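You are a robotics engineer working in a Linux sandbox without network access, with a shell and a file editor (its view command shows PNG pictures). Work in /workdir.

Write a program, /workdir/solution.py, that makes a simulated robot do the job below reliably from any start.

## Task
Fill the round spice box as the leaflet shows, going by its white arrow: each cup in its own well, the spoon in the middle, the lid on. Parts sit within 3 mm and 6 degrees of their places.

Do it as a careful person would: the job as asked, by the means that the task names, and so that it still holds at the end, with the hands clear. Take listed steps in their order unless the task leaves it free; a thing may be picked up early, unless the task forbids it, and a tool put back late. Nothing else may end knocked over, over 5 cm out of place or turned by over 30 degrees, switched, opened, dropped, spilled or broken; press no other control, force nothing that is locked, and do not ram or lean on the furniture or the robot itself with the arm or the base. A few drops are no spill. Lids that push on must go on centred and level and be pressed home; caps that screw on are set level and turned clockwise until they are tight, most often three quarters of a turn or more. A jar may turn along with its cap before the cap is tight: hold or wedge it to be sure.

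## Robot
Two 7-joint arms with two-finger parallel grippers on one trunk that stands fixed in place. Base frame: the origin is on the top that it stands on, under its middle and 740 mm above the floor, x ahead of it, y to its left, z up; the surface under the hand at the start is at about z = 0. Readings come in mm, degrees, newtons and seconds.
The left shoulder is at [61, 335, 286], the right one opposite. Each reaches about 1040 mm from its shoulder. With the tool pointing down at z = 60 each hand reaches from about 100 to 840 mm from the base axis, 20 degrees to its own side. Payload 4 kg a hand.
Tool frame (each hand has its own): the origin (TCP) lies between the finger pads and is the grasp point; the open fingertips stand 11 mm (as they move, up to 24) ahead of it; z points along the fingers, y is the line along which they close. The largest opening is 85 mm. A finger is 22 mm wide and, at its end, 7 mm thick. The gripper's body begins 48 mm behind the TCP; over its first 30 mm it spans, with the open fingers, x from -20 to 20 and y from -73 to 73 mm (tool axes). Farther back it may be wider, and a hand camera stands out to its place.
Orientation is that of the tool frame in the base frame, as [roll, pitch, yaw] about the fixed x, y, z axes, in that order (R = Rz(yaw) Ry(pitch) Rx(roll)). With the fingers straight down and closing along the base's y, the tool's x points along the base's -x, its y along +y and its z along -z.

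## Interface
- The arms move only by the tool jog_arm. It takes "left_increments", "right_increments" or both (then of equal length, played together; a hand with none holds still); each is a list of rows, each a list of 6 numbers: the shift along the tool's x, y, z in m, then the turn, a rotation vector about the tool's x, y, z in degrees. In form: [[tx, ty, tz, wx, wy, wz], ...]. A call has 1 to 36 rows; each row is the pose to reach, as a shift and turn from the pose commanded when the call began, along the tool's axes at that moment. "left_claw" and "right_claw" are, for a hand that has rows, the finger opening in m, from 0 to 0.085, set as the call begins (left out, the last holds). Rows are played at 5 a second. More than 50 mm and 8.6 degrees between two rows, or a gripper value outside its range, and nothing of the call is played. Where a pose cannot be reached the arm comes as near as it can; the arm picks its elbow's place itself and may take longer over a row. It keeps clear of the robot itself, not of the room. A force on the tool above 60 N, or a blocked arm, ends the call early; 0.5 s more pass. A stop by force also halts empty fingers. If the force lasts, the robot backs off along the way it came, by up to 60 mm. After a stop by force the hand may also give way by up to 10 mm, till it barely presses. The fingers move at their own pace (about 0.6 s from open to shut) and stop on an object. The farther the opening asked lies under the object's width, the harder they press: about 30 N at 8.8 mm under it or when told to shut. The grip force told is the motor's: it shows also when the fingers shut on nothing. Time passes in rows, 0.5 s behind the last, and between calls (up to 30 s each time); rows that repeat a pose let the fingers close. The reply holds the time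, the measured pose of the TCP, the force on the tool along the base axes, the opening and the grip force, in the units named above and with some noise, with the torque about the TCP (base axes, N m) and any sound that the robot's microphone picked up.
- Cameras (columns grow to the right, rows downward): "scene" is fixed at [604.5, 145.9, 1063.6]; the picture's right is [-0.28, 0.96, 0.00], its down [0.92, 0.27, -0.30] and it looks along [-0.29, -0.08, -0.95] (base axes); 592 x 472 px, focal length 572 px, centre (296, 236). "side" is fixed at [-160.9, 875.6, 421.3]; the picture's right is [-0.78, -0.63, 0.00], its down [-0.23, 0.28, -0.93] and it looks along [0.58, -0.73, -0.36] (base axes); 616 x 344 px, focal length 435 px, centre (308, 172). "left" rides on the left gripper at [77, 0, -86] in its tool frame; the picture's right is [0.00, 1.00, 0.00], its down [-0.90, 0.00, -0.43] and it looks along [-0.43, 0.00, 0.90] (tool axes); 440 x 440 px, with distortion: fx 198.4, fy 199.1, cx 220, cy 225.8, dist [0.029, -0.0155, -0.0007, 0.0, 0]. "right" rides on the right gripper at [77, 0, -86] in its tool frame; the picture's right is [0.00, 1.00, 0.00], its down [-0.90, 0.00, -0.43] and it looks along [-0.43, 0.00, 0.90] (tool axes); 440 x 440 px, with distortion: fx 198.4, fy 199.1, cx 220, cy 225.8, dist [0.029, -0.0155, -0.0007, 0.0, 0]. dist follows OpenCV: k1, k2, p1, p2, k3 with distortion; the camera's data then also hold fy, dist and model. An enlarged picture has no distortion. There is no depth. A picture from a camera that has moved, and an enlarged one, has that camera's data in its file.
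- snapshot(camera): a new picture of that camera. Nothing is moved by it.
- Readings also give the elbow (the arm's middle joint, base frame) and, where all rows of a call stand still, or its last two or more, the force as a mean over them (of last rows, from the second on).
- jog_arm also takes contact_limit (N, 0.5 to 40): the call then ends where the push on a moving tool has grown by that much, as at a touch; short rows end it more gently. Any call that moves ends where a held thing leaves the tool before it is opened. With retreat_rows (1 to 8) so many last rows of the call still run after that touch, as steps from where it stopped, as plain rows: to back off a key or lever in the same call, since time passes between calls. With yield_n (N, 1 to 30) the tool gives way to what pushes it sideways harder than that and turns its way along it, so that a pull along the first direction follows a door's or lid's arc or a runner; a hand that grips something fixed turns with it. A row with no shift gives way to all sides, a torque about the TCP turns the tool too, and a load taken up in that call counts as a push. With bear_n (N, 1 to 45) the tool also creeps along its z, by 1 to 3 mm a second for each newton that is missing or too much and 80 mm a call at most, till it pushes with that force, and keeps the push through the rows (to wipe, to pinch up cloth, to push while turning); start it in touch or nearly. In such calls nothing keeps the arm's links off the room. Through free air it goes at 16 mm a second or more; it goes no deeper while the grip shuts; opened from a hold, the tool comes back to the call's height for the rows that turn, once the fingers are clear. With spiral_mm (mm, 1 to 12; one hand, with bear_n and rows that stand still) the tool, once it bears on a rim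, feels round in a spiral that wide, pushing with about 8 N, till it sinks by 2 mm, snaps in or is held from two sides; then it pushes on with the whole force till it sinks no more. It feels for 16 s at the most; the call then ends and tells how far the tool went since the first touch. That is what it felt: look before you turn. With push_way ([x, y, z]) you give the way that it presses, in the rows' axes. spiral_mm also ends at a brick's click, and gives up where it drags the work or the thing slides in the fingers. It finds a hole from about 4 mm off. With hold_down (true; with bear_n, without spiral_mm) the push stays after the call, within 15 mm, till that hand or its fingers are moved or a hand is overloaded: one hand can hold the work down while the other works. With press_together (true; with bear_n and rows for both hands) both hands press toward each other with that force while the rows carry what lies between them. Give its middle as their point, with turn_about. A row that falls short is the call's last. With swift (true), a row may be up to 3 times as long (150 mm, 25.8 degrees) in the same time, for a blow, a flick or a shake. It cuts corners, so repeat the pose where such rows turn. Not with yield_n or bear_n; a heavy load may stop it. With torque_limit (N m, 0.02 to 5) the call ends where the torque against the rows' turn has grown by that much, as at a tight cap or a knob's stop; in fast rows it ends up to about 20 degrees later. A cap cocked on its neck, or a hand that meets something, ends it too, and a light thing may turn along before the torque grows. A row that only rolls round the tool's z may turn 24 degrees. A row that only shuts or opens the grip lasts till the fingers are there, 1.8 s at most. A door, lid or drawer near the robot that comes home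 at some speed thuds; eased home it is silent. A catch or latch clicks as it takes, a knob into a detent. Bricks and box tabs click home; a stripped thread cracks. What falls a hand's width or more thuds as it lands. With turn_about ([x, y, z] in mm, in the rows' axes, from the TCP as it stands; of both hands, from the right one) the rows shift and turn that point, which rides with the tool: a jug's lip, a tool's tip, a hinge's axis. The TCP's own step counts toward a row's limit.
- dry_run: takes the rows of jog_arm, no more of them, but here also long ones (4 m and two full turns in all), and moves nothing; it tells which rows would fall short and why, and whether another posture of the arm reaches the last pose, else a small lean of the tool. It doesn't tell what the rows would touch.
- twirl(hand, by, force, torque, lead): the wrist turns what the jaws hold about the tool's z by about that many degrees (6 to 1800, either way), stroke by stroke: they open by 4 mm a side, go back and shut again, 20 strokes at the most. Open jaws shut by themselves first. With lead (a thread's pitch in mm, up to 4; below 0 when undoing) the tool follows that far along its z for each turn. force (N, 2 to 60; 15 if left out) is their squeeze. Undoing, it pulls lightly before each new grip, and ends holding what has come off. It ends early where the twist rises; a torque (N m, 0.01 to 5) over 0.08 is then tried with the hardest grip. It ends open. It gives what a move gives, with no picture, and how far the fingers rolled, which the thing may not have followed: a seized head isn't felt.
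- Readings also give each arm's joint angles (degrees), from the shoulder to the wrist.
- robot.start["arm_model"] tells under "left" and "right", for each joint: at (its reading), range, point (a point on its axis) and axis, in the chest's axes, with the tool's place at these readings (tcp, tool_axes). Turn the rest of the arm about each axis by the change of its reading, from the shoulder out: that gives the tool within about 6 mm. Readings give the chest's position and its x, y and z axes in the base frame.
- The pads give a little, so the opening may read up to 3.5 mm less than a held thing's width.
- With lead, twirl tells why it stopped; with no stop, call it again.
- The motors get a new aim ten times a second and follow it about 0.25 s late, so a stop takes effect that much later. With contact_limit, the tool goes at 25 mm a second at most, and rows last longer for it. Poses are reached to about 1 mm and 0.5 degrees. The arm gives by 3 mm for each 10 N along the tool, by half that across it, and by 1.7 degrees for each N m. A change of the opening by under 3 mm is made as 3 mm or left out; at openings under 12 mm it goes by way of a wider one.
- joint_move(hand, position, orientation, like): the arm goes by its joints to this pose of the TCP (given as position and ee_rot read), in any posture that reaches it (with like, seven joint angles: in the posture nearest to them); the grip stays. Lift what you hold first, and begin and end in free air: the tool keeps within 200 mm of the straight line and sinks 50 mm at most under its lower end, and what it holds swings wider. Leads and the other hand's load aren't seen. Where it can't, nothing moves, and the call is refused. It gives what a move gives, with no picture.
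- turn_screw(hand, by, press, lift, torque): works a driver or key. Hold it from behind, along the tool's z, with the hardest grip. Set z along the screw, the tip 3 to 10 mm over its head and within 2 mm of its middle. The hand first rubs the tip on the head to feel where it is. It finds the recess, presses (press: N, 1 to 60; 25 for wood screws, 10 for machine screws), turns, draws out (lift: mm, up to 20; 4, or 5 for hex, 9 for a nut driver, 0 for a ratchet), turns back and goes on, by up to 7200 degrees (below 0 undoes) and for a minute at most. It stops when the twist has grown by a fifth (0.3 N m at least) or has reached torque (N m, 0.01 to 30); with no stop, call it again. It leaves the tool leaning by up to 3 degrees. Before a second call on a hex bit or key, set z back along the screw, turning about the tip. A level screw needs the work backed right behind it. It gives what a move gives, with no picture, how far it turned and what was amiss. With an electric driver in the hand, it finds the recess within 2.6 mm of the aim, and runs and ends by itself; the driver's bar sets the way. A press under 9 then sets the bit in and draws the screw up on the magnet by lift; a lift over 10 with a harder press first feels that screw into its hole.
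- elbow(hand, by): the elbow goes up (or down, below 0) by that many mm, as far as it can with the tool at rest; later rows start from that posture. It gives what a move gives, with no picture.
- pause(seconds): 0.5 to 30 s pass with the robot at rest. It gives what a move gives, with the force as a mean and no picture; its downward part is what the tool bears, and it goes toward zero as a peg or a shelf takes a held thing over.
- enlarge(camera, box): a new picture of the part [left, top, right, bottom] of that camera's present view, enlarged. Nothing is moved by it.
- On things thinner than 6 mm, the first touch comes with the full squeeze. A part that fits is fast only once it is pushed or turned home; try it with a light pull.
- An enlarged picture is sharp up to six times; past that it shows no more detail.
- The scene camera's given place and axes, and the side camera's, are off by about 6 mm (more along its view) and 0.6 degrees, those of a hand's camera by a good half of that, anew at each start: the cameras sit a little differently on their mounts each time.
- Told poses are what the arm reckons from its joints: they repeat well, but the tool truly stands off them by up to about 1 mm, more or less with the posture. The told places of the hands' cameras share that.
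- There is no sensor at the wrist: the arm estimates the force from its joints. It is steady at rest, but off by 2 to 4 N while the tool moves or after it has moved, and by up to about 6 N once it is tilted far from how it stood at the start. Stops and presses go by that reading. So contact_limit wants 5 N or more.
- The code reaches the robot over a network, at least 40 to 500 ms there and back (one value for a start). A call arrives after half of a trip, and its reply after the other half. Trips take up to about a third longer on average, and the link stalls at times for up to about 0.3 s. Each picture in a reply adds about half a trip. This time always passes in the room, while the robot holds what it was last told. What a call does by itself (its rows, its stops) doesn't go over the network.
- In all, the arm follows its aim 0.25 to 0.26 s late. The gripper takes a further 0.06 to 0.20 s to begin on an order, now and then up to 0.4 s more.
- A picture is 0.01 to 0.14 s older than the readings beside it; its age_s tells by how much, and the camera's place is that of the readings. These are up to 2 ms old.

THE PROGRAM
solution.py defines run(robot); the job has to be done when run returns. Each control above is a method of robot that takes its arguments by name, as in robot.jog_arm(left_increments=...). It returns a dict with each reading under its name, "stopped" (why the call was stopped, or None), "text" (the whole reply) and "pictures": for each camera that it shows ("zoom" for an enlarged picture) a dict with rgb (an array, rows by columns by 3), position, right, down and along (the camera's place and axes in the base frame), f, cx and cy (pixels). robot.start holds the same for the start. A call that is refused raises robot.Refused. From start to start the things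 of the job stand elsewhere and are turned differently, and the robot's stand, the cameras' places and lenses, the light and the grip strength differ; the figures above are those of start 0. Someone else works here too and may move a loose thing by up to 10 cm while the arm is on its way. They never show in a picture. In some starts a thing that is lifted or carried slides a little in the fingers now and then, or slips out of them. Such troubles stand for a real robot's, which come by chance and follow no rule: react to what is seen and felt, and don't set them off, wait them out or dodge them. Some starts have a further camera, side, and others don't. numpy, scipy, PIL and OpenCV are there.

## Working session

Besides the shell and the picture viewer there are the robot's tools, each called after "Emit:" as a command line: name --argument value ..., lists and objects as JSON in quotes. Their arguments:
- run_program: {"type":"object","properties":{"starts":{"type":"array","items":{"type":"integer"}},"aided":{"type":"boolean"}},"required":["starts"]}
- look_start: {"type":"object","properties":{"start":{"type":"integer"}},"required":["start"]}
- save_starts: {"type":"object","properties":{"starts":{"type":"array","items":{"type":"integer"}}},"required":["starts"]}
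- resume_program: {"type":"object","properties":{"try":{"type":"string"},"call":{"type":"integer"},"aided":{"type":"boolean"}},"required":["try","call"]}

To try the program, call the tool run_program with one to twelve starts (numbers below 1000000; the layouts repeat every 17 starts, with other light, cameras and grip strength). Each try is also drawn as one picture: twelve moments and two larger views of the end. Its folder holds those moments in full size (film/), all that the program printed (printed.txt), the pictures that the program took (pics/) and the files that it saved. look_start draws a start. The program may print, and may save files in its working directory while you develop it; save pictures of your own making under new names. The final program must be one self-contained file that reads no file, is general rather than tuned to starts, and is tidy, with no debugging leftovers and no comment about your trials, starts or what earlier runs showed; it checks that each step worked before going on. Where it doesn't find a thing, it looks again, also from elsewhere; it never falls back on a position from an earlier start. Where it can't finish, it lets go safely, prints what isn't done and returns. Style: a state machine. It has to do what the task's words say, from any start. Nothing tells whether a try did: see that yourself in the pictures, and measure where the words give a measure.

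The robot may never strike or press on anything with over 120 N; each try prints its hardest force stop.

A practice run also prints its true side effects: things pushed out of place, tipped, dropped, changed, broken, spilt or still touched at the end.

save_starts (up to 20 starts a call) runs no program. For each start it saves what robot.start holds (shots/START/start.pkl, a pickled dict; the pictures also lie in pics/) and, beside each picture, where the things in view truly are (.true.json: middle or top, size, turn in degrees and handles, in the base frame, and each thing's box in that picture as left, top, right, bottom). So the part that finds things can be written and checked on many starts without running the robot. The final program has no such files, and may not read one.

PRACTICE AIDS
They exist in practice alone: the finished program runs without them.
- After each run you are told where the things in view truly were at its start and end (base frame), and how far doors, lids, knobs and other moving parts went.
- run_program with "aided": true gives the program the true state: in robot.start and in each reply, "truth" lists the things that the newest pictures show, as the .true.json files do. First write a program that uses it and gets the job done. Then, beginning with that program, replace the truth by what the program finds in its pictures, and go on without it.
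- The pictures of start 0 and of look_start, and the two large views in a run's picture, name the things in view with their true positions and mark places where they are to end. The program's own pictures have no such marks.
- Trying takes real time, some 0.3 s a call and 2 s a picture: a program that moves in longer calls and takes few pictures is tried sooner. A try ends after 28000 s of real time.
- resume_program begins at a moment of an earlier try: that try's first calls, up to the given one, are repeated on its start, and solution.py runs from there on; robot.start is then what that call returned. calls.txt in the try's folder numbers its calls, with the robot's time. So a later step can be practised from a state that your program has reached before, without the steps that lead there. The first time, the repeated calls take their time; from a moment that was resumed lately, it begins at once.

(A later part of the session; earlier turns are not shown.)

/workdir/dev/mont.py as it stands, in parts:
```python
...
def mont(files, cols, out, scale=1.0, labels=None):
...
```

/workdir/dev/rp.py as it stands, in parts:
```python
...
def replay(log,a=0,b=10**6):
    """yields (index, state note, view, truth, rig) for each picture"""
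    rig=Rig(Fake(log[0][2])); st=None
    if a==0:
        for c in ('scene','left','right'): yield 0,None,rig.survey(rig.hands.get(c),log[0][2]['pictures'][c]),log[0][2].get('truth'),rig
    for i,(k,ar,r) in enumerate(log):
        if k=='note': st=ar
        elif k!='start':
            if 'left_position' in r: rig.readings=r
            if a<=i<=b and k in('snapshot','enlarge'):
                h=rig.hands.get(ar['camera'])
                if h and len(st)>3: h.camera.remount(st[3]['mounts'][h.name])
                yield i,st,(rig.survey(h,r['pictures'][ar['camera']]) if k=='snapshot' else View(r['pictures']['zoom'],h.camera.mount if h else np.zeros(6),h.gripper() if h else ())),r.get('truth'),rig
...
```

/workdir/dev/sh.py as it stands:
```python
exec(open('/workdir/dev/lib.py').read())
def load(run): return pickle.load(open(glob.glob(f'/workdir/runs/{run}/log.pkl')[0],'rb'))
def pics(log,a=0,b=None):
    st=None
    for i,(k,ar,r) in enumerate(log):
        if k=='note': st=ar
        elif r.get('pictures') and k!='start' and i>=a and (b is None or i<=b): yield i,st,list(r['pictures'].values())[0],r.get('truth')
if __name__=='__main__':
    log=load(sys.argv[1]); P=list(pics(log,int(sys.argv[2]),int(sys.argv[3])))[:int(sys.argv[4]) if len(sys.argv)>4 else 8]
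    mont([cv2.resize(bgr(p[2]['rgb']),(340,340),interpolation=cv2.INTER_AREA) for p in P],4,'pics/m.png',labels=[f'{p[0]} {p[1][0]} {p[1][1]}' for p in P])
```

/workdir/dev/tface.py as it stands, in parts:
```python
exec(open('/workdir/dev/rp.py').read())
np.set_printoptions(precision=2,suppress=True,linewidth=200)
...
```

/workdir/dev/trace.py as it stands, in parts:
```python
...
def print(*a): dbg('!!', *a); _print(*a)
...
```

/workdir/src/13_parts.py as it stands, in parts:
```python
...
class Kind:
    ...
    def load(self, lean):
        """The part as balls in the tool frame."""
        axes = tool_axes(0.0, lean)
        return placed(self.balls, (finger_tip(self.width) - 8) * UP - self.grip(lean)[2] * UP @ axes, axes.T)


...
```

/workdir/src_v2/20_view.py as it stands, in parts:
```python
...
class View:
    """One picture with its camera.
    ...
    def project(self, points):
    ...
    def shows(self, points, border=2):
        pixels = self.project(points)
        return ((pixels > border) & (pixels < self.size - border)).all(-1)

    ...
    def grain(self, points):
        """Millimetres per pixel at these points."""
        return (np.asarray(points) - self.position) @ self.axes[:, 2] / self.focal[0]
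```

Emit:
run_program --starts '[350,351,352,353,354,355]' --aided true

```text
start 350: the program ran to its end; ended at 1589 s after 666 calls; force stops 0; side effects: none; picture: runs/029_start350/film.png
truly, at the start (base frame, mm): spice box middle [302.0, -145.0, 10.0], turned -92.0 degrees; turmeric cup middle [256.0, 40.0, 20.0], turned -90.0 degrees; clove cup middle [420.0, 204.0, 20.0], turned -90.0 degrees; rose petal cup middle [162.0, 191.0, 16.0], turned -29.0 degrees; cardamom cup middle [339.0, 219.0, 20.0], turned -93.0 degrees; chilli cup middle [420.0, 122.0, 20.0], turned -90.0 degrees; rock sugar cup middle [177.0, 95.0, 16.0], turned -67.0 degrees; cinnamon cup middle [338.0, 40.0, 20.0], turned -90.0 degrees; dried peel cup middle [420.0, 40.0, 20.0], turned -90.0 degrees; spice spoon middle [338.0, 122.0, 18.0], turned -90.0 degrees; clear lid middle [324.0, -405.0, 31.0], turned -91.0 degrees; spice box leaflet middle [570.0, -148.0, 133.0], turned -90.0 degrees; cup tray middle [338.0, 122.0, 7.0], turned -90.0 degrees; napkin middle [265.0, 343.0, 20.0], its own corners [[274.0, 357.0, 1.0], [168.0, 287.0, 3.0], [165.0, 383.0, 8.0], [269.0, 318.0, 54.0]], 19% lying open
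truly, at the end (base frame, mm): spice box middle [302.0, -145.0, 10.0], turned -92.0 degrees; turmeric cup middle [328.0, -219.0, 24.0], turned -93.0 degrees; clove cup middle [372.0, -178.0, 24.0], turned -98.0 degrees; rose petal cup middle [375.0, -118.0, 24.0], turned -14.0 degrees; cardamom cup middle [335.0, -75.0, 24.0], turned -128.0 degrees; chilli cup middle [275.0, -72.0, 24.0], turned -86.0 degrees; rock sugar cup middle [231.0, -112.0, 24.0], turned -63.0 degrees; cinnamon cup middle [229.0, -172.0, 24.0], turned -54.0 degrees; dried peel cup middle [270.0, -216.0, 24.0], turned 73.0 degrees; spice spoon middle [374.0, -13.0, 17.0], turned -107.0 degrees; clear lid middle [324.0, -405.0, 31.0], turned -91.0 degrees; napkin middle [265.0, 343.0, 20.0], its own corners [[274.0, 357.0, 1.0], [168.0, 287.0, 3.0], [165.0, 383.0, 8.0], [269.0, 318.0, 54.0]], 19% lying open; cup tray middle [338.0, 122.0, 7.0], turned -90.0 degrees
spoon: DROP1 at r 87 to [374, -13, 17] r 151 tilt 91
spoon: it is not where it was seen
spoon: it is not where it was seen
spoon: it is not where it was seen
spoon: it is not where it was seen
spoon: it is not where it was seen
spoon: it is not where it was seen
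spoon: it is not where it was seen
spoon: joint_move was refused: it found no way there; nothing moved
spoon: joint_move was refused: it found no way there; nothing moved
spoon: it is not where it was seen
spoon: it is not where it was seen
end spoon [374, -13, 17] r 151 tilt 91
Not done: spoon, lid

start 351: the program ran to its end; ended at 802 s after 422 calls; force stops 0; side effects: none; picture: runs/029_start351/film.png
truly, at the start (base frame, mm): spice box middle [358.0, 58.0, 10.0], turned -86.0 degrees; turmeric cup middle [306.0, 240.0, 20.0], turned -90.0 degrees; clove cup middle [470.0, 404.0, 20.0], turned -90.0 degrees; rose petal cup middle [128.0, 455.0, 16.0], turned 115.0 degrees; cardamom cup middle [388.0, 404.0, 20.0], turned -90.0 degrees; chilli cup middle [470.0, 322.0, 20.0], turned -90.0 degrees; rock sugar cup middle [306.0, 372.0, 20.0], turned 176.0 degrees; cinnamon cup middle [388.0, 240.0, 20.0], turned -90.0 degrees; dried peel cup middle [470.0, 240.0, 20.0], turned -90.0 degrees; spice spoon middle [388.0, 322.0, 18.0], turned -90.0 degrees; clear lid middle [379.0, -212.0, 31.0], turned -81.0 degrees; spice box leaflet middle [621.0, 35.0, 133.0], turned -90.0 degrees; napkin middle [315.0, 543.0, 20.0], its own corners [[324.0, 557.0, 1.0], [218.0, 487.0, 3.0], [215.0, 583.0, 8.0], [319.0, 518.0, 54.0]], 19% lying open; cup tray middle [388.0, 322.0, 7.0], turned -90.0 degrees
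truly, at the end (base frame, mm): spice box middle [358.0, 58.0, 10.0], turned -86.0 degrees; turmeric cup middle [393.0, -12.0, 24.0], turned 170.0 degrees; clove cup middle [432.0, 33.0, 24.0], turned -133.0 degrees; rose petal cup middle [428.0, 93.0, 24.0], turned 36.0 degrees; cardamom cup middle [382.0, 131.0, 24.0], turned -139.0 degrees; chilli cup middle [323.0, 128.0, 24.0], turned -106.0 degrees; rock sugar cup middle [284.0, 82.0, 24.0], turned 106.0 degrees; cinnamon cup middle [288.0, 23.0, 24.0], turned -174.0 degrees; dried peel cup middle [333.0, -17.0, 24.0], turned -130.0 degrees; spice spoon middle [358.0, 58.0, 22.0], turned -86.0 degrees; clear lid middle [358.0, 58.0, 43.0], turned -47.0 degrees; napkin middle [315.0, 543.0, 20.0], its own corners [[324.0, 557.0, 1.0], [218.0, 487.0, 3.0], [215.0, 583.0, 8.0], [319.0, 518.0, 54.0]], 19% lying open; cup tray middle [388.0, 323.0, 7.0], turned -90.0 degrees
spoon: DROP1 at r 21 to [390, 150, 46] r 97 tilt 5
spoon: DROP2 at r 65 to [410, 187, 14] r 139 tilt 14
spoon: DROP3 at r 87 to [401, 209, 19] r 157 tilt 15
spoon: DROP4 at r 43 to [409, 168, 28] r 121 tilt 44
spoon: the left hand has no way to grasp it
spoon: the right hand has no way to grasp it
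end spoon [358, 58, 22] r 1 tilt 0
The box is filled and its lid is on.

start 352: the program ran to its end; ended at 903 s after 494 calls; force stops 0; side effects: none; picture: runs/029_start352/film.png
truly, at the start (base frame, mm): spice box middle [374.0, -51.0, 10.0], turned -86.0 degrees; turmeric cup middle [212.0, 179.0, 16.0], turned -154.0 degrees; clove cup middle [470.0, 304.0, 20.0], turned -90.0 degrees; rose petal cup middle [306.0, 304.0, 20.0], turned -90.0 degrees; cardamom cup middle [388.0, 304.0, 20.0], turned -90.0 degrees; chilli cup middle [485.0, 209.0, 20.0], turned -161.0 degrees; rock sugar cup middle [174.0, 258.0, 16.0], turned -160.0 degrees; cinnamon cup middle [388.0, 140.0, 20.0], turned -90.0 degrees; dried peel cup middle [470.0, 140.0, 20.0], turned -90.0 degrees; spice spoon middle [388.0, 222.0, 18.0], turned -90.0 degrees; clear lid middle [394.0, -314.0, 31.0], turned -92.0 degrees; spice box leaflet middle [627.0, -60.0, 133.0], turned -89.0 degrees; cup tray middle [388.0, 222.0, 7.0], turned -90.0 degrees; napkin middle [315.0, 443.0, 20.0], its own corners [[324.0, 457.0, 1.0], [218.0, 387.0, 3.0], [215.0, 483.0, 8.0], [319.0, 418.0, 54.0]], 19% lying open; letter p tile middle [536.0, 469.0, -159.0], turned -90.0 degrees; letter tray middle [598.0, 417.0, -168.0], turned -90.0 degrees
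truly, at the end (base frame, mm): spice box middle [374.0, -52.0, 10.0], turned -86.0 degrees; turmeric cup middle [410.0, -122.0, 24.0], turned -67.0 degrees; clove cup middle [448.0, -76.0, 24.0], turned -96.0 degrees; rose petal cup middle [444.0, -17.0, 24.0], turned -104.0 degrees; cardamom cup middle [398.0, 22.0, 24.0], turned -124.0 degrees; chilli cup middle [339.0, 18.0, 24.0], turned -158.0 degrees; rock sugar cup middle [299.0, -27.0, 24.0], turned 158.0 degrees; cinnamon cup middle [304.0, -88.0, 24.0], turned -174.0 degrees; dried peel cup middle [350.0, -126.0, 24.0], turned -128.0 degrees; spice spoon middle [375.0, -50.0, 22.0], turned -87.0 degrees; clear lid middle [374.0, -52.0, 43.0], turned -50.0 degrees; napkin middle [315.0, 443.0, 20.0], its own corners [[324.0, 457.0, 1.0], [218.0, 387.0, 3.0], [215.0, 483.0, 8.0], [319.0, 418.0, 54.0]], 19% lying open; cup tray middle [388.0, 222.0, 7.0], turned -90.0 degrees
spoon: DROP1 at r 65 to [405, 88, 18] r 144 tilt 166
spoon: DROP2 at r 43 to [423, 77, 7] r 137 tilt 180
spoon: DROP3 at r 142 to [418, 109, 18] r 166 tilt 162
spoon: DROP4 at r 43 to [434, 66, 24] r 132 tilt 143
spoon: it is not where it was seen
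spoon: it is not where it was seen
spoon: it is not where it was seen
spoon: it is not where it was seen
spoon: it is not where it was seen
spoon: it did not go all the way down
end spoon [375, -50, 22] r 2 tilt 180
The box is filled and its lid is on.

start 353: the program ran to its end; ended at 939 s after 415 calls; force stops 0; side effects: none; picture: runs/029_start353/film.png
truly, at the start (base frame, mm): spice box middle [318.0, -2.0, 10.0], turned -89.0 degrees; turmeric cup middle [256.0, 190.0, 20.0], turned -90.0 degrees; clove cup middle [420.0, 354.0, 20.0], turned -90.0 degrees; rose petal cup middle [256.0, 354.0, 20.0], turned -90.0 degrees; cardamom cup middle [338.0, 354.0, 20.0], turned -90.0 degrees; chilli cup middle [395.0, 287.0, 20.0], turned 105.0 degrees; rock sugar cup middle [269.0, 282.0, 20.0], turned 148.0 degrees; cinnamon cup middle [338.0, 190.0, 20.0], turned -90.0 degrees; dried peel cup middle [420.0, 190.0, 20.0], turned -90.0 degrees; spice spoon middle [338.0, 272.0, 18.0], turned -90.0 degrees; clear lid middle [319.0, -257.0, 31.0], turned -90.0 degrees; spice box leaflet middle [570.0, 2.0, 133.0], turned -90.0 degrees; cup tray middle [338.0, 272.0, 7.0], turned -90.0 degrees; napkin middle [265.0, 493.0, 20.0], its own corners [[274.0, 507.0, 1.0], [168.0, 437.0, 3.0], [165.0, 533.0, 8.0], [269.0, 468.0, 54.0]], 19% lying open; letter tray middle [548.0, 467.0, -168.0], turned -90.0 degrees
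truly, at the end (base frame, mm): spice box middle [318.0, -2.0, 10.0], turned -89.0 degrees; turmeric cup middle [349.0, -75.0, 24.0], turned -25.0 degrees; clove cup middle [390.0, -32.0, 24.0], turned -96.0 degrees; rose petal cup middle [390.0, 27.0, 24.0], turned -155.0 degrees; cardamom cup middle [348.0, 70.0, 24.0], turned -136.0 degrees; chilli cup middle [288.0, 69.0, 24.0], turned 113.0 degrees; rock sugar cup middle [246.0, 26.0, 24.0], turned 86.0 degrees; cinnamon cup middle [247.0, -32.0, 24.0], turned -174.0 degrees; dried peel cup middle [289.0, -75.0, 24.0], turned -110.0 degrees; spice spoon middle [360.0, 112.0, 7.0], turned 162.0 degrees; clear lid middle [319.0, -257.0, 31.0], turned -90.0 degrees; napkin middle [265.0, 493.0, 20.0], its own corners [[274.0, 507.0, 1.0], [168.0, 437.0, 3.0], [165.0, 533.0, 8.0], [269.0, 468.0, 54.0]], 19% lying open; cup tray middle [338.0, 272.0, 7.0], turned -90.0 degrees
spoon: DROP1 at r 65 to [360, 112, 7] r 123 tilt 0
spoon: the left hand has no way to grasp it
spoon: the right hand has no way to grasp it
spoon: the left hand has no way to grasp it
spoon: the right hand has no way to grasp it
spoon: the left hand has no way to grasp it
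spoon: the right hand has no way to grasp it
spoon: the left hand has no way to grasp it
spoon: the right hand has no way to grasp it
spoon: the left hand has no way to grasp it
spoon: the right hand has no way to grasp it
spoon: the left hand has no way to grasp it
spoon: the right hand has no way to grasp it
spoon: the left hand has no way to grasp it
spoon: the right hand has no way to grasp it
end spoon [360, 112, 7] r 122 tilt 0
Not done: spoon, lid

start 354: the program ran to its end; ended at 783 s after 421 calls; force stops 0; side effects: none; picture: runs/029_start354/film.png
truly, at the start (base frame, mm): spice box middle [383.0, -155.0, 10.0], turned -88.0 degrees; turmeric cup middle [306.0, 40.0, 20.0], turned -90.0 degrees; clove cup middle [470.0, 204.0, 20.0], turned -90.0 degrees; rose petal cup middle [168.0, 263.0, 16.0], turned -67.0 degrees; cardamom cup middle [407.0, 202.0, 20.0], turned -84.0 degrees; chilli cup middle [449.0, 128.0, 20.0], turned 24.0 degrees; rock sugar cup middle [85.0, 231.0, 16.0], turned 44.0 degrees; cinnamon cup middle [388.0, 40.0, 20.0], turned -90.0 degrees; dried peel cup middle [470.0, 40.0, 20.0], turned -90.0 degrees; spice spoon middle [388.0, 122.0, 18.0], turned -90.0 degrees; clear lid middle [371.0, -410.0, 31.0], turned -91.0 degrees; spice box leaflet middle [620.0, -148.0, 133.0], turned -90.0 degrees; cup tray middle [388.0, 122.0, 7.0], turned -90.0 degrees; napkin middle [315.0, 343.0, 20.0], its own corners [[324.0, 357.0, 1.0], [218.0, 287.0, 3.0], [215.0, 383.0, 8.0], [319.0, 318.0, 54.0]], 19% lying open
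truly, at the end (base frame, mm): spice box middle [383.0, -156.0, 10.0], turned -88.0 degrees; turmeric cup middle [417.0, -226.0, 24.0], turned -89.0 degrees; clove cup middle [457.0, -183.0, 24.0], turned -106.0 degrees; rose petal cup middle [455.0, -123.0, 24.0], turned 93.0 degrees; cardamom cup middle [411.0, -83.0, 24.0], turned -114.0 degrees; chilli cup middle [351.0, -85.0, 24.0], turned 86.0 degrees; rock sugar cup middle [311.0, -129.0, 24.0], turned -174.0 degrees; cinnamon cup middle [312.0, -188.0, 24.0], turned -80.0 degrees; dried peel cup middle [356.0, -229.0, 24.0], turned -118.0 degrees; spice spoon middle [383.0, -155.0, 22.0], turned -88.0 degrees; clear lid middle [384.0, -155.0, 43.0], turned -36.0 degrees; napkin middle [315.0, 343.0, 20.0], its own corners [[324.0, 357.0, 1.0], [218.0, 287.0, 3.0], [215.0, 383.0, 8.0], [319.0, 318.0, 54.0]], 19% lying open; cup tray middle [388.0, 122.0, 7.0], turned -90.0 degrees
chilli: it has been moved
spoon: DROP1 at r 113 to [440, -12, 18] r 155 tilt 19
spoon: DROP2 at r 113 to [477, -16, 14] r 168 tilt 90
spoon: DROP3 at r 116 to [442, -13, 17] r 155 tilt 31
spoon: DROP4 at r 36 to [417, -64, 46] r 98 tilt 5
spoon: the right hand has no way to grasp it
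spoon: the left hand has no way to grasp it
end spoon [383, -155, 22] r 1 tilt 0
The box is filled and its lid is on.

start 355: the program ran to its end; ended at 887 s after 469 calls; force stops 0; side effects: none; picture: runs/029_start355/film.png
truly, at the start (base frame, mm): spice box middle [355.0, -65.0, 10.0], turned -93.0 degrees; turmeric cup middle [212.0, 98.0, 16.0], turned -99.0 degrees; clove cup middle [474.0, 317.0, 20.0], turned 13.0 degrees; rose petal cup middle [302.0, 292.0, 20.0], turned -160.0 degrees; cardamom cup middle [388.0, 304.0, 20.0], turned -90.0 degrees; chilli cup middle [441.0, 240.0, 20.0], turned -89.0 degrees; rock sugar cup middle [176.0, 271.0, 16.0], turned 146.0 degrees; cinnamon cup middle [388.0, 140.0, 20.0], turned -90.0 degrees; dried peel cup middle [470.0, 140.0, 20.0], turned -90.0 degrees; spice spoon middle [388.0, 222.0, 18.0], turned -90.0 degrees; clear lid middle [388.0, -318.0, 31.0], turned -90.0 degrees; napkin middle [315.0, 443.0, 20.0], its own corners [[324.0, 457.0, 1.0], [218.0, 387.0, 3.0], [215.0, 483.0, 8.0], [319.0, 418.0, 54.0]], 19% lying open; spice box leaflet middle [620.0, -48.0, 133.0], turned -90.0 degrees; cup tray middle [388.0, 222.0, 7.0], turned -90.0 degrees
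truly, at the end (base frame, mm): spice box middle [355.0, -65.0, 10.0], turned -93.0 degrees; turmeric cup middle [382.0, -138.0, 24.0], turned 13.0 degrees; clove cup middle [426.0, -98.0, 24.0], turned 5.0 degrees; rose petal cup middle [429.0, -39.0, 24.0], turned 173.0 degrees; cardamom cup middle [389.0, 6.0, 24.0], turned -125.0 degrees; chilli cup middle [329.0, 8.0, 24.0], turned -97.0 degrees; rock sugar cup middle [285.0, -32.0, 24.0], turned 104.0 degrees; cinnamon cup middle [282.0, -91.0, 24.0], turned 174.0 degrees; dried peel cup middle [322.0, -136.0, 24.0], turned -122.0 degrees; spice spoon middle [420.0, 74.0, 9.0], turned -160.0 degrees; clear lid middle [388.0, -318.0, 31.0], turned -90.0 degrees; napkin middle [315.0, 443.0, 20.0], its own corners [[324.0, 457.0, 1.0], [218.0, 387.0, 3.0], [215.0, 483.0, 8.0], [319.0, 418.0, 54.0]], 19% lying open; cup tray middle [389.0, 219.0, 7.0], turned -90.0 degrees
turmeric: stopped in row 9 (left hand): the held thing left the tool; the commanded pose is now the measured one
spoon: DROP1 at r 21 to [389, 19, 43] r 90 tilt 9
spoon: DROP2 at r 15 to [357, -61, 27] r 4 tilt 0
spoon: DROP3 at r 65 to [409, 77, 7] r 152 tilt 0
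spoon: DROP4 at r 134 to [420, 74, 9] r 153 tilt 141
spoon: it is not where it was seen
spoon: it is not where it was seen
end spoon [420, 74, 9] r 153 tilt 141
Not done: spoon, lid
```

```bash
cd /workdir; export OMP_NUM_THREADS=1; grep -h "held thing left" runs/*/printed.txt | sed 's/:.*//' | sort | uniq -c; ls -d runs/*/ | wc -l; grep -l "is filled" runs/*/printed.txt | wc -l; grep -H "spoon.*\(held thing left\|no longer\)" runs/*/printed.txt | cut -c1-120; grep -h "no longer" runs/*/printed.txt | sed 's/:.*//' | sort | uniq -c; sed -n 1,76p src/23_shapes.py
```

```text
      2 cardamom
      7 chilli
      6 clove
      2 dried peel
      3 lid
      6 rock sugar
      6 rose petal
      1 spoon
      6 turmeric
100
52
runs/027_start340/printed.txt:spoon: stopped in row 8 (left hand): the held thing left the tool; the commanded pose is n


# ---------------------------------------------------------------- the things' outlines, as functions of the eye's place

def box_shape(filled=()):
    """The outline of the box, with the rims of the cups in the wells that are filled."""
    fixed = [outline(*polygon(SLOT, 4, BOX_TOP), BRIGHTER), outline(*polygon(ARROW, 2, BOX_TOP), DARKER)]
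    for well, angle in enumerate(WELL_ANGLES):
        if well in filled:
            fixed.append(outline(*circle(RIM_RADIUS, 16, WELL_FLOOR + CUP_HEIGHT, WELL_RING * heading(angle)), BRIGHTER, LINE))
        else:
            fixed.append(outline(*circle(WELL_RADIUS, 30, WELL_LIP, WELL_RING * heading(angle)), BRIGHTER))
    rings = [(BOX_RADIUS, 0.0), (BOX_RADIUS, LEDGE_TOP), (PLATEAU_RADIUS, BOX_TOP)]
    return lambda eye: np.concatenate(fixed + [outline(*silhouette(rings, 100, eye), OFF_WOOD)])


def cup_shape(eye):
    """Where the spice's colour, which the inner wall mirrors, ends at the rim."""
    return outline(*circle(INNER_RADIUS, 48, CUP_HEIGHT), (0, 0.4, 0.6))


def white_cup_shape(eye):
    """The shaded border of the white spice, and the outer edge of the rim."""
    points, normals = circle(INNER_RADIUS, 48, SPICE_LEVEL)
    points[normals @ eye > INNER_RADIUS, 2] = CUP_HEIGHT
    return np.concatenate([outline(points, normals, BRIGHTER), outline(*circle(CUP_RADIUS, 48, CUP_HEIGHT), (0.5, 0.5, 0.5), EITHER_STEP)])


def cup_edges(eye, count):
    """Points and tangents of a cup's two ends and two flanks, and which of them an eye, or each of many, sees."""
    eye, normals = eye[..., None, :], circle(1, count)[1]
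    middle = bearing(eye)
    half = np.degrees(np.arccos(np.minimum(CUP_RADIUS / length(eye[..., :2]), 1)))
    heights = np.linspace(3, CUP_HEIGHT - 3, count // 3)[:, None] * UP
    pieces = [(CUP_RADIUS * normals + z * UP, np.cross(normals, UP), facing | ((eye * normals).sum(-1) > CUP_RADIUS))
              for z, facing in ((0.0, eye[..., 2] < 0), (CUP_HEIGHT, eye[..., 2] > CUP_HEIGHT))]
    pieces += [(CUP_RADIUS * heading(middle + side * half) + heights, UP + 0 * heights, (half > 0) + 0 * heights[:, 0] > 0) for side in (-1, 1)]
    points, tangents, seen = zip(*pieces)
    points = [np.broadcast_to(piece, each.shape + (3,)) for piece, each in zip(points, seen)]
    return np.concatenate(points, -2), np.concatenate(tangents), np.concatenate(seen, -1)


def bare_cup_shape(eye):
    """A cup from any side. Its steel may be lighter or darker than what lies behind it."""
    points, tangents, seen = cup_edges(eye, 36)
    normals = np.cross(tangents, points - eye)
    return outline(points, normals / length(normals)[:, None], (0.5, 0.5, 0.5), EITHER_STEP, tangents)[seen]


def spoon_shape(eye):
    points, normals = polygon([(-39.5, -6), (7.5, -6), (7.5, 6), (-39.5, 6)], 2, 11.0, inset=2)
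    hidden_end = np.where(normals[:, 0] * eye[0] > 0, 9.0, -1.0) * np.abs(normals[:, 0])
    handle = outline(points - hidden_end[:, None] * UP, normals, OFF_YELLOW)
    bowl = outline(*circle(BOWL_RADIUS, 36, centre=BOWL), OFF_YELLOW)
    return np.concatenate([handle[(normals[:, 0] < 0.5) | (np.abs(points[:, 1]) > 3)], bowl[bowl[:, 3] > -0.5]])


def lid_shape(eye):
    """The bright band above the lid's lower edge, its shoulder, and the far side of its knob."""
    knob = outline(*circle(KNOB_RADIUS - 0.5, 40, LID_HEIGHT - 1.1), OFF_WOOD)
    return np.concatenate([outline(*circle(108.5, 60, 10.6), BRIGHTER), outline(*circle(111.9, 60, 10.7), DARKER),
                           outline(*circle(109.6, 60, 36.3), (-1.2, 2.4, -0.9)), knob[knob[:, 3:6] @ heading(bearing(eye)) < 0.1]])


def shape_of(part):
    return bare_cup_shape if part.toppled else {WHITE: white_cup_shape, "spoon": spoon_shape, "lid": lid_shape}.get(part.name, cup_shape)


def panel_shape(eye):
    return outline(*circle(PANEL_RADIUS, 60, centre=PANEL), BRIGHTER)


def sheet_shape(eye):
    half = SHEET_WIDTH / 2
    rows = outline(*polygon([(-half, 0), (half, 0), (half, SHEET_HEIGHT), (-half, SHEET_HEIGHT)], 8, 0.0, inset=6), (-1, 0, 0))
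    return np.concatenate([rows[rows[:, 1] < 0.6 * SHEET_HEIGHT], panel_shape(eye)])
```

```bash
cd /workdir; export OMP_NUM_THREADS=1; cat > /tmp/t.py <<'E'
exec(open('/workdir/dev/rp.py').read())
cases=[]
for run in sorted(glob.glob('runs/02[6-9]_*')):
    log=load(os.path.basename(run)); tilt=None
    for i,st,view,tr,rig in replay(log,1):
        for t in tr or []:
            if t['name']=='spice spoon': tilt=t.get('tilt'); T=t
        if st[1]=='spoon' and st[0]=='align' and log[i][0]=='enlarge' and view.image.shape[0]>0:
            h=rig.hands[st[2]]
            cases.append((os.path.basename(run),i,tilt,T,log[i][2]['pictures']['zoom'],h.position,h.axes,h.camera.mount,st[3]['grip'],st[3]['held'],h.width))
pickle.dump(cases,open('dev/held_cases.pkl','wb'))
print([(c[0][-3:],c[1],c[2],round(c[4]['f'])) for c in cases])
E
python3 /tmp/t.py
```

```text
[('337', 319, 0, 194), ('337', 320, 0, 459), ('338', 296, 0, 194), ('338', 297, 0, 502), ('345', 536, 180, 194), ('345', 537, 180, 485), ('346', 466, 2, 194), ('346', 467, 2, 525), ('351', 520, 4, 194), ('351', 521, 4, 505), ('352', 602, 174, 194), ('352', 603, 174, 514), ('352', 612, 178, 194), ('352', 613, 178, 516), ('354', 524, 4, 194), ('354', 525, 4, 526)]
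```

```bash
cd /workdir; export OMP_NUM_THREADS=1; cat > /tmp/t.py <<'E'
exec(open('/workdir/dev/rp.py').read())
cases=[c for c in pickle.load(open('dev/held_cases.pkl','rb')) if c[4]['f']>300]
ims=[];lab=[]
for run,i,tilt,T,pic,pos,axes,mount,grip,held,w in cases:
    v=View(pic,mount,())
    foot=pos+axes@grip[0]; ax=axes@grip[1]
    c=v.project((foot+ax@np.array([10,0,8]))[None])[0]; r=int(38/v.grain(foot))
    im=cv2.getRectSubPix(bgr(pic['rgb']),(2*r,2*r),tuple(map(float,c)))
    ims.append(cv2.resize(im,(340,340),interpolation=cv2.INTER_CUBIC)); lab.append(f'{run[-3:]} {tilt} {((v.position-foot)@ax).round()}')
mont(ims,4,'pics/m.png',labels=lab)
E
python3 /tmp/t.py
```

```text
(no output)
```

View /workdir/pics/m.png

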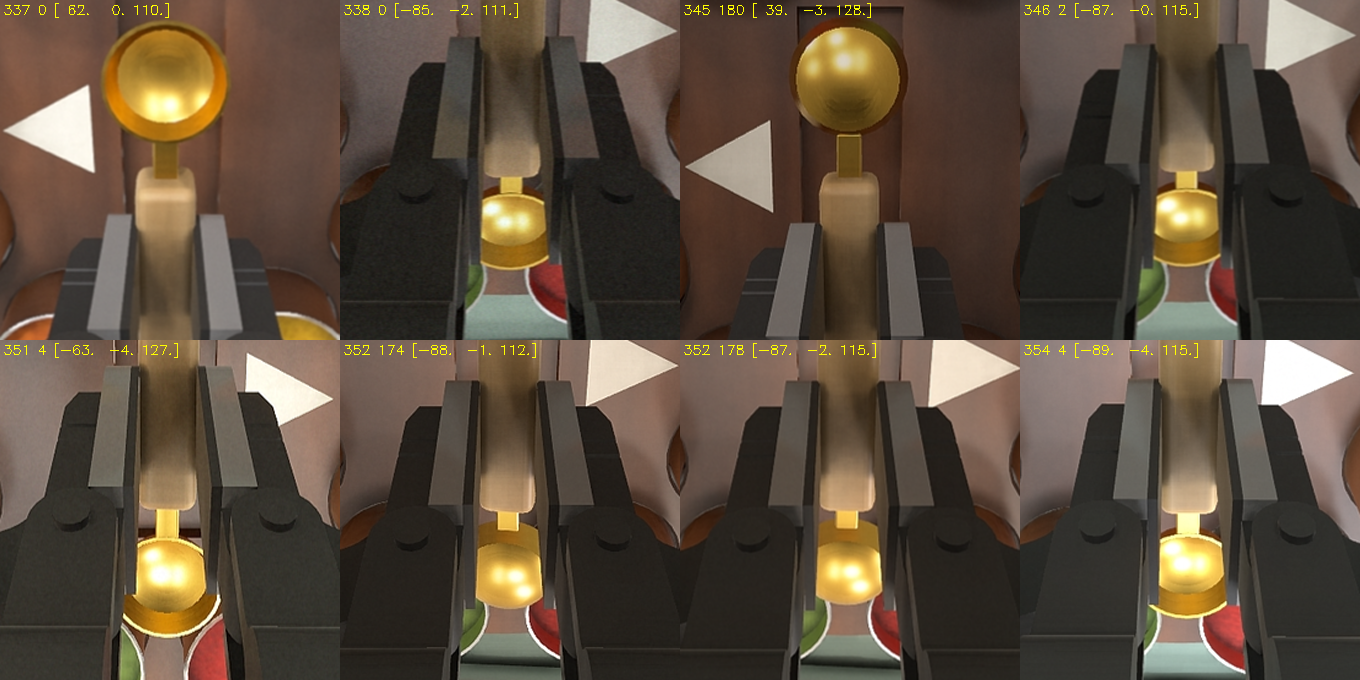

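```bash
cd /workdir; export OMP_NUM_THREADS=1; cat src/22_fit.py; cat dev/tface.py | head -30; sed -n 1,73p src/20_view.py
```

```text
# ---------------------------------------------------------------- fitting outlines to edges

BRIGHTER, DARKER = (1 / 3, 1 / 3, 1 / 3), (-1 / 3, -1 / 3, -1 / 3)
OFF_WOOD, OFF_YELLOW = (-0.3, 0.8, 0.3), (-0.4, -0.6, 0.7)
STEP, LINE, EITHER_STEP = range(3)


def outline(points, normals, change, sort=STEP, tangents=None):
    """Rows of point, outward normal, the change in log colour sought along it, the sort of edge, and its tangent."""
    tangents = np.cross(normals, UP) if tangents is None else tangents
    return np.column_stack([points, normals, np.broadcast_to(change, points.shape), np.full(len(points), sort), tangents])


def circle(radius, count, z=0.0, centre=0.0):
    """Points on a level circle, and their outward normals."""
    normals = heading(np.arange(count) * 360.0 / count)
    return centre + radius * normals + z * UP, normals


def polygon(corners, spacing, z, inset=2.5):
    """Points along a level, counter-clockwise polygon, short of its corners, and their outward normals."""
    corners = np.column_stack([corners, np.full(len(corners), z)])
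    points, normals = [], []
    for start, end in zip(corners, np.roll(corners, -1, 0)):
        side = length(end - start)
        steps = np.linspace(inset, side - inset, int(side / spacing) + 1)[:, None]
        points.append(start + steps * (end - start) / side)
        normals.append(np.cross(end - start, UP) / side + 0 * steps)
    return np.concatenate(points), np.concatenate(normals)


def silhouette(rings, count, eye):
    """The outermost points, as the eye sees them, of a turned body given by rings (radius, z)."""
    normals = circle(1, count)[1]
    points = np.array([radius * normals + z * UP for radius, z in rings])
    ground = eye + (points - eye) * eye[2] / (eye[2] - points[..., 2:])
    return points[(ground * normals).sum(-1).argmax(0), np.arange(count)], normals


def find_edges(view, points, normals, tangents, rows, reach):
    """How far along its normal the edge of each outline point lies, preferring near ones, and its strength."""
    step = max(0.4 * float(np.median(view.grain(points))), reach / 24)
    offsets = np.arange(-int(reach / step) - 5, int(reach / step) + 6) * step
    spots = (points[:, None, None] + offsets[:, None, None] * normals[:, None, None]
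             + np.linspace(-2.5, 2.5, 3)[:, None] * step * tangents[:, None, None])
    colours = view.colours(spots).mean(2) + 12
    signal = (colours / colours.mean(1, keepdims=True) * rows[:, None, 6:9]).sum(-1)
    slope = 7 * ndimage.gaussian_filter1d(signal, 2.0, axis=1, order=1, mode="nearest")
    ridge = 3 * (ndimage.gaussian_filter1d(signal, 1.5, mode="nearest") - ndimage.gaussian_filter1d(signal, 4.0, mode="nearest"))
    response = np.choose(rows[:, 9:10].astype(int), [slope, ridge, np.abs(slope)])
    peaks = (response[:, 1:-1] >= response[:, :-2]) & (response[:, 1:-1] > response[:, 2:])
    score = response[:, 1:-1] * peaks * np.exp(-0.5 * (offsets[1:-1] / reach) ** 2) * (np.abs(offsets[1:-1]) <= reach)
    index, best = np.arange(len(points)), score.argmax(1) + 1
    before, top, after = (response[index, best + k] for k in (-1, 0, 1))
    fraction = np.clip(0.5 * (before - after) / np.minimum(before - 2 * top + after, -1e-9), -1, 1)
    return offsets[best] + fraction * step, np.where(score.max(1) > 0, top, 0.0)


def hidden(view, points, obstacles):
    """Which points lie outside the picture or behind an obstacle."""
    samples = points[:, None] + np.linspace(0.025, 0.85, 26)[:, None] * (view.position - points)[:, None]
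    return np.any([(distance_to(obstacle, samples) < 0).any(1) for obstacle in (*view.blocking, *obstacles)] + [~view.shows(points)], axis=0)


class Sighting:
    """The edges of a body that one view shows near where the body is thought to be."""

    def __init__(self, view, shape, origin, axes, reach, obstacles):
        rows = shape((view.position - origin) @ axes)
        rows = rows[~hidden(view, origin + rows[:, :3] @ axes.T, obstacles)]
        self.view, self.points, self.tangents, self.weights = view, rows[:, :3], rows[:, 10:], np.zeros(len(rows))
        self.pixels = np.zeros((0, 2))
        if len(rows):
            points, normals = origin + self.points @ axes.T, rows[:, 3:6] @ axes.T
            offsets, strength = find_edges(view, points, normals, self.tangents @ axes.T, rows, reach)
            self.pixels = view.project(points + offsets[:, None] * normals)
            self.weights = np.clip(strength / 0.2, 0, 1)
        self.rays = view.rays(self.pixels) @ view.axes if len(rows) else np.zeros((0, 3))

    def errors(self, origin, axes):
        """Millimetres by which the edges miss the outline of a body at this pose."""
        eye, rays = (self.view.position - origin) @ axes, self.rays @ self.view.axes.T @ axes
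        planes = np.cross(self.tangents, rays)
        return ((self.points - eye) * planes).sum(-1) / length(planes)


def robust_fit(errors_of, weights, start, prior, sigmas, scale):
    """Reweighted least squares that ignores errors far beyond `scale` and keeps near the prior."""
    values = np.array(start, float)
    for _ in range(4):
        errors = errors_of(values)
        slopes = np.array([errors_of(values + 0.01 * unit) - errors for unit in np.eye(len(values))]) * 100
        trust = weights / (1 + (errors / scale) ** 2) ** 2 / (3 * scale) ** 2
        values -= np.linalg.solve((slopes * trust) @ slopes.T + np.diag(sigmas ** -2.0),
                                  (slopes * trust) @ errors + (values - prior) / sigmas ** 2)
    return values


def moved(origin, axes, frame, change):
    """A pose after a shift along, and a turn about, the axes of a frame."""
    return origin + frame @ change[:3], Rotation.from_rotvec(frame @ change[3:], degrees=True).as_matrix() @ axes


def fit_body(views, shape, origin, axes, sigmas, reaches, obstacles=(), frame=np.eye(3), least=12):
    """Refines a body's pose by its edges; also gives the share found of its visible outline, which needs `least` points."""
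    change, sigmas = np.zeros(6), np.maximum(sigmas, 1e-3)

    def errors_of(values):
        pose = moved(origin, axes, frame, values)
        return np.concatenate([seen.errors(*pose) for seen in sightings])

    for reach in reaches:
        sightings = [Sighting(view, shape, *moved(origin, axes, frame, change), reach, obstacles) for view in views]
        weights = np.concatenate([seen.weights for seen in sightings])
        if len(weights) < least * len(views):
            return origin, axes, 0.0
        change = robust_fit(errors_of, weights, change, 0.0, sigmas, reach / 2.5)
    close = np.abs(errors_of(change)) < 0.3 + 0.4 * views[0].grain(origin)
    return *moved(origin, axes, frame, change), float(np.mean(close & (weights > 0.25)))


def calibrate(views, shape, origin, axes, obstacles):
    """From several views of the box: the hand camera's mount, the box's pose, and the least share of it that a view confirms."""
    values = np.zeros(9)
    sigmas = np.array([4, 4, 8, 0.4, 0.4, 0.4, 30, 30, 10.0])

    def pose(values):
        for view in views:
            view.remount(values[:6])
        return origin + [values[6], values[7], 0], turn_z(values[8]) @ axes

    fits = [fit_body([view], shape, origin, axes, np.array([20, 20, 10, 1, 1, 6]), (14, 10, 7, 5, 3, 2), obstacles) for view in views]
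    sightings = [Sighting(view, shape, *fit[:2], 1.5, obstacles) for view, fit in zip(views, fits)]
    weights = np.concatenate([seen.weights for seen in sightings])
    for scale in (20, 5, 1.5, 0.6):
        values = robust_fit(lambda values: np.concatenate([seen.errors(*pose(values)) for seen in sightings]),
                            weights, values, 0.0, sigmas, scale)
    shares = [fit_body([view], shape, *pose(values), np.array([1, 1, 1, 0, 0, 1]), (1.5,), obstacles)[2] for view in views]
    return values[:6], *pose(values), min(shares)
exec(open('/workdir/dev/rp.py').read())
np.set_printoptions(precision=2,suppress=True,linewidth=200)
cases=pickle.load(open('/workdir/spoon_cases.pkl','rb')); out=[]; seen=Counter()
for run,i,st,vs,t in cases:
    seen[run,t['tilt'],st]+=1
    if seen[run,t['tilt'],st]>3: continue
    V=[]
    for d in vs:
        v=View.__new__(View); v.__dict__.update(d); v.image=v.image.astype(np.float32); V.append(v)
    c=np.array(t['centre'],float)
    best=None
    for pitch in ((0,) if t['tilt']<3 else (-25,-12,0,12,25)):
        ax=turn_z(t['yaw']+180)@turn_y(pitch)
        p=measure(V[:2],Part('spoon',SPOON,c-6.5*ax[:,2],t['yaw']+180,pitch),[])
        if best is None or p.share>best.share: best=p
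    out.append((run,i,st,t['tilt'],best.share,best.foot,best.yaw,best.pitch,vs[0]))
pickle.dump(out,open('/workdir/face_cases.pkl','wb'))


# ---------------------------------------------------------------- pictures

class View:
    """One picture with its camera.

    `mount` corrects the told camera by a shift and a turn in its own axes; `blocking` are obstacles in its way.
    """

    def __init__(self, picture, mount=(0,) * 6, blocking=()):
        self.image = np.asarray(picture["rgb"], np.float32)
        self.told_position = np.array(picture["position"], float)
        self.told_axes = Rotation.from_matrix(np.array([picture[k] for k in ("right", "down", "along")]).T).as_matrix()
        self.focal = np.array([picture["f"], picture.get("fy", picture["f"])], float)
        self.centre = np.array([picture["cx"], picture["cy"]], float)
        self.distortion = np.array(picture.get("dist", np.zeros(5)), float)
        self.size = np.array(self.image.shape[1::-1])
        self.blocking = list(blocking)
        self.remount(mount)

    def remount(self, mount):
        self.mount = mount
        self.position = self.told_position + self.told_axes @ np.asarray(mount[:3], float)
        self.axes = self.told_axes @ Rotation.from_rotvec(mount[3:], degrees=True).as_matrix()

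    def carried(self, origin, axes):
        """This camera, once the frame that it is given in has moved to this pose."""
        view = copy(self)
        view.told_position, view.told_axes = origin + axes @ self.told_position, axes @ self.told_axes
        view.remount(self.mount)
        return view

    def window(self, point, radius):
        """The square of the picture that shows this far round a point."""
        half = np.clip(radius / self.grain(point), 20, self.size.min() / 2 - 1)
        middle = np.clip(self.project(point), half, self.size - half)
        return [int(pixel) for pixel in (*(middle - half), *(middle + half))]

    def project(self, points):
        local = (np.asarray(points, float) - self.position) @ self.axes
        x, y = np.moveaxis(local[..., :2] / np.maximum(local[..., 2:], 1e-3), -1, 0)
        k1, k2, p1, p2, k3 = self.distortion
        r = np.minimum(x * x + y * y, 3.0)
        gain = 1 + r * (k1 + r * (k2 + r * k3))
        bent = [x * gain + 2 * p1 * x * y + p2 * (r + 2 * x * x), y * gain + p1 * (r + 2 * y * y) + 2 * p2 * x * y]
        return np.stack(bent, -1) * self.focal + self.centre

    def rays(self, pixels):
        pixels = np.asarray(pixels, float)
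        flat = cv2.undistortPoints(((pixels - self.centre) / self.focal).reshape(-1, 1, 2), np.eye(3), self.distortion)
        return np.concatenate([flat.reshape(pixels.shape), np.ones(pixels.shape[:-1] + (1,))], -1) @ self.axes.T

    def on_level(self, pixels, z):
        rays = self.rays(pixels)
        return self.position + rays * (z - self.position[2]) / np.minimum(rays[..., 2:], -1e-3)

    def shows(self, points, border=2):
        pixels = self.project(points)
        return ((pixels > border) & (pixels < self.size - border)).all(-1)

    def colours(self, points, image=None):
        """The picture's colours where these points appear."""
        image = self.image if image is None else image
        pixels = np.clip(self.project(points) - 0.5, -5, self.size + 5).astype(np.float32)
        count = pixels.size // 2
        table = np.resize(pixels, (-(-count // 1024), 1024, 2))
        found = cv2.remap(image, table, None, cv2.INTER_LINEAR, borderMode=cv2.BORDER_REPLICATE)
        return found.reshape((-1,) + image.shape[2:])[:count].reshape(pixels.shape[:-1] + image.shape[2:])

    def grain(self, points):
        """Millimetres per pixel at these points."""
        return (np.asarray(points) - self.position) @ self.axes[:, 2] / self.focal[0]
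```

```bash
cd /workdir; export OMP_NUM_THREADS=1; cat > dev/mkface.py <<'E'
exec(open('/workdir/dev/rp.py').read())
cases=[]
for run in sorted(glob.glob('runs/02[4-9]_*'))+sorted(glob.glob('runs/03*')):
    try: log=load(os.path.basename(run))
    except Exception: continue
    T=None; cur=None; seen=Counter()
    for i,st,view,tr,rig in replay(log,1):
        for t in tr or []:
            if t['name']=='spice spoon': T=t
        if st[1]=='spoon' and st[0] in('inspect','verify','scan') and log[i][0]=='enlarge' and T:
            if st[0]=='verify' and view.focal[0]<300: continue
            if cur is None or cur['st'] is not st:
                cur=dict(run=os.path.basename(run),i=i,st=st,state=st[0],views=[],T=T); cases.append(cur)
            view.image=view.image.astype(np.uint8); cur['views'].append(view.__dict__); cur['T']=T
            cur['tone']=None
out=[];seen=Counter()
for c in cases:
    V=[]
    for d in c['views']:
        v=View.__new__(View); v.__dict__.update(d); V.append(v)
    cen=np.array(c['T']['centre'],float)
    if not all(v.shows(cen,40) for v in V): continue
    key=c['run'],tuple(cen.round()),c['state']; seen[key]+=1
    if seen[key]>1: continue
    c['parts']=c['st'][3]['parts']; del c['st']; out.append(c)
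pickle.dump(out,open('dev/face2.pkl','wb'))
print(len(out),Counter((c['state'],int(c['T']['tilt']//20*20)) for c in out)); print(out[0]['T'])
E
time python3 dev/mkface.py
```

```text
178 Counter({('inspect', 0): 78, ('scan', 0): 25, ('verify', 0): 21, ('inspect', 20): 7, ('inspect', 80): 6, ('scan', 80): 6, ('scan', 40): 5, ('inspect', 40): 5, ('inspect', 160): 4, ('scan', 20): 4, ('inspect', 140): 4, ('scan', 140): 4, ('inspect', 180): 4, ('verify', 180): 3, ('scan', 160): 2})
{'name': 'spice spoon', 'centre': [388.0, 222.0, 18.0], 'size': [80.0, 24.0, 13.0], 'yaw': -90.0, 'tilt': 0, 'foot_top_z': [11.0, 24.0]}
real	0m43.699s
user	0m39.882s
sys	0m3.044s
```

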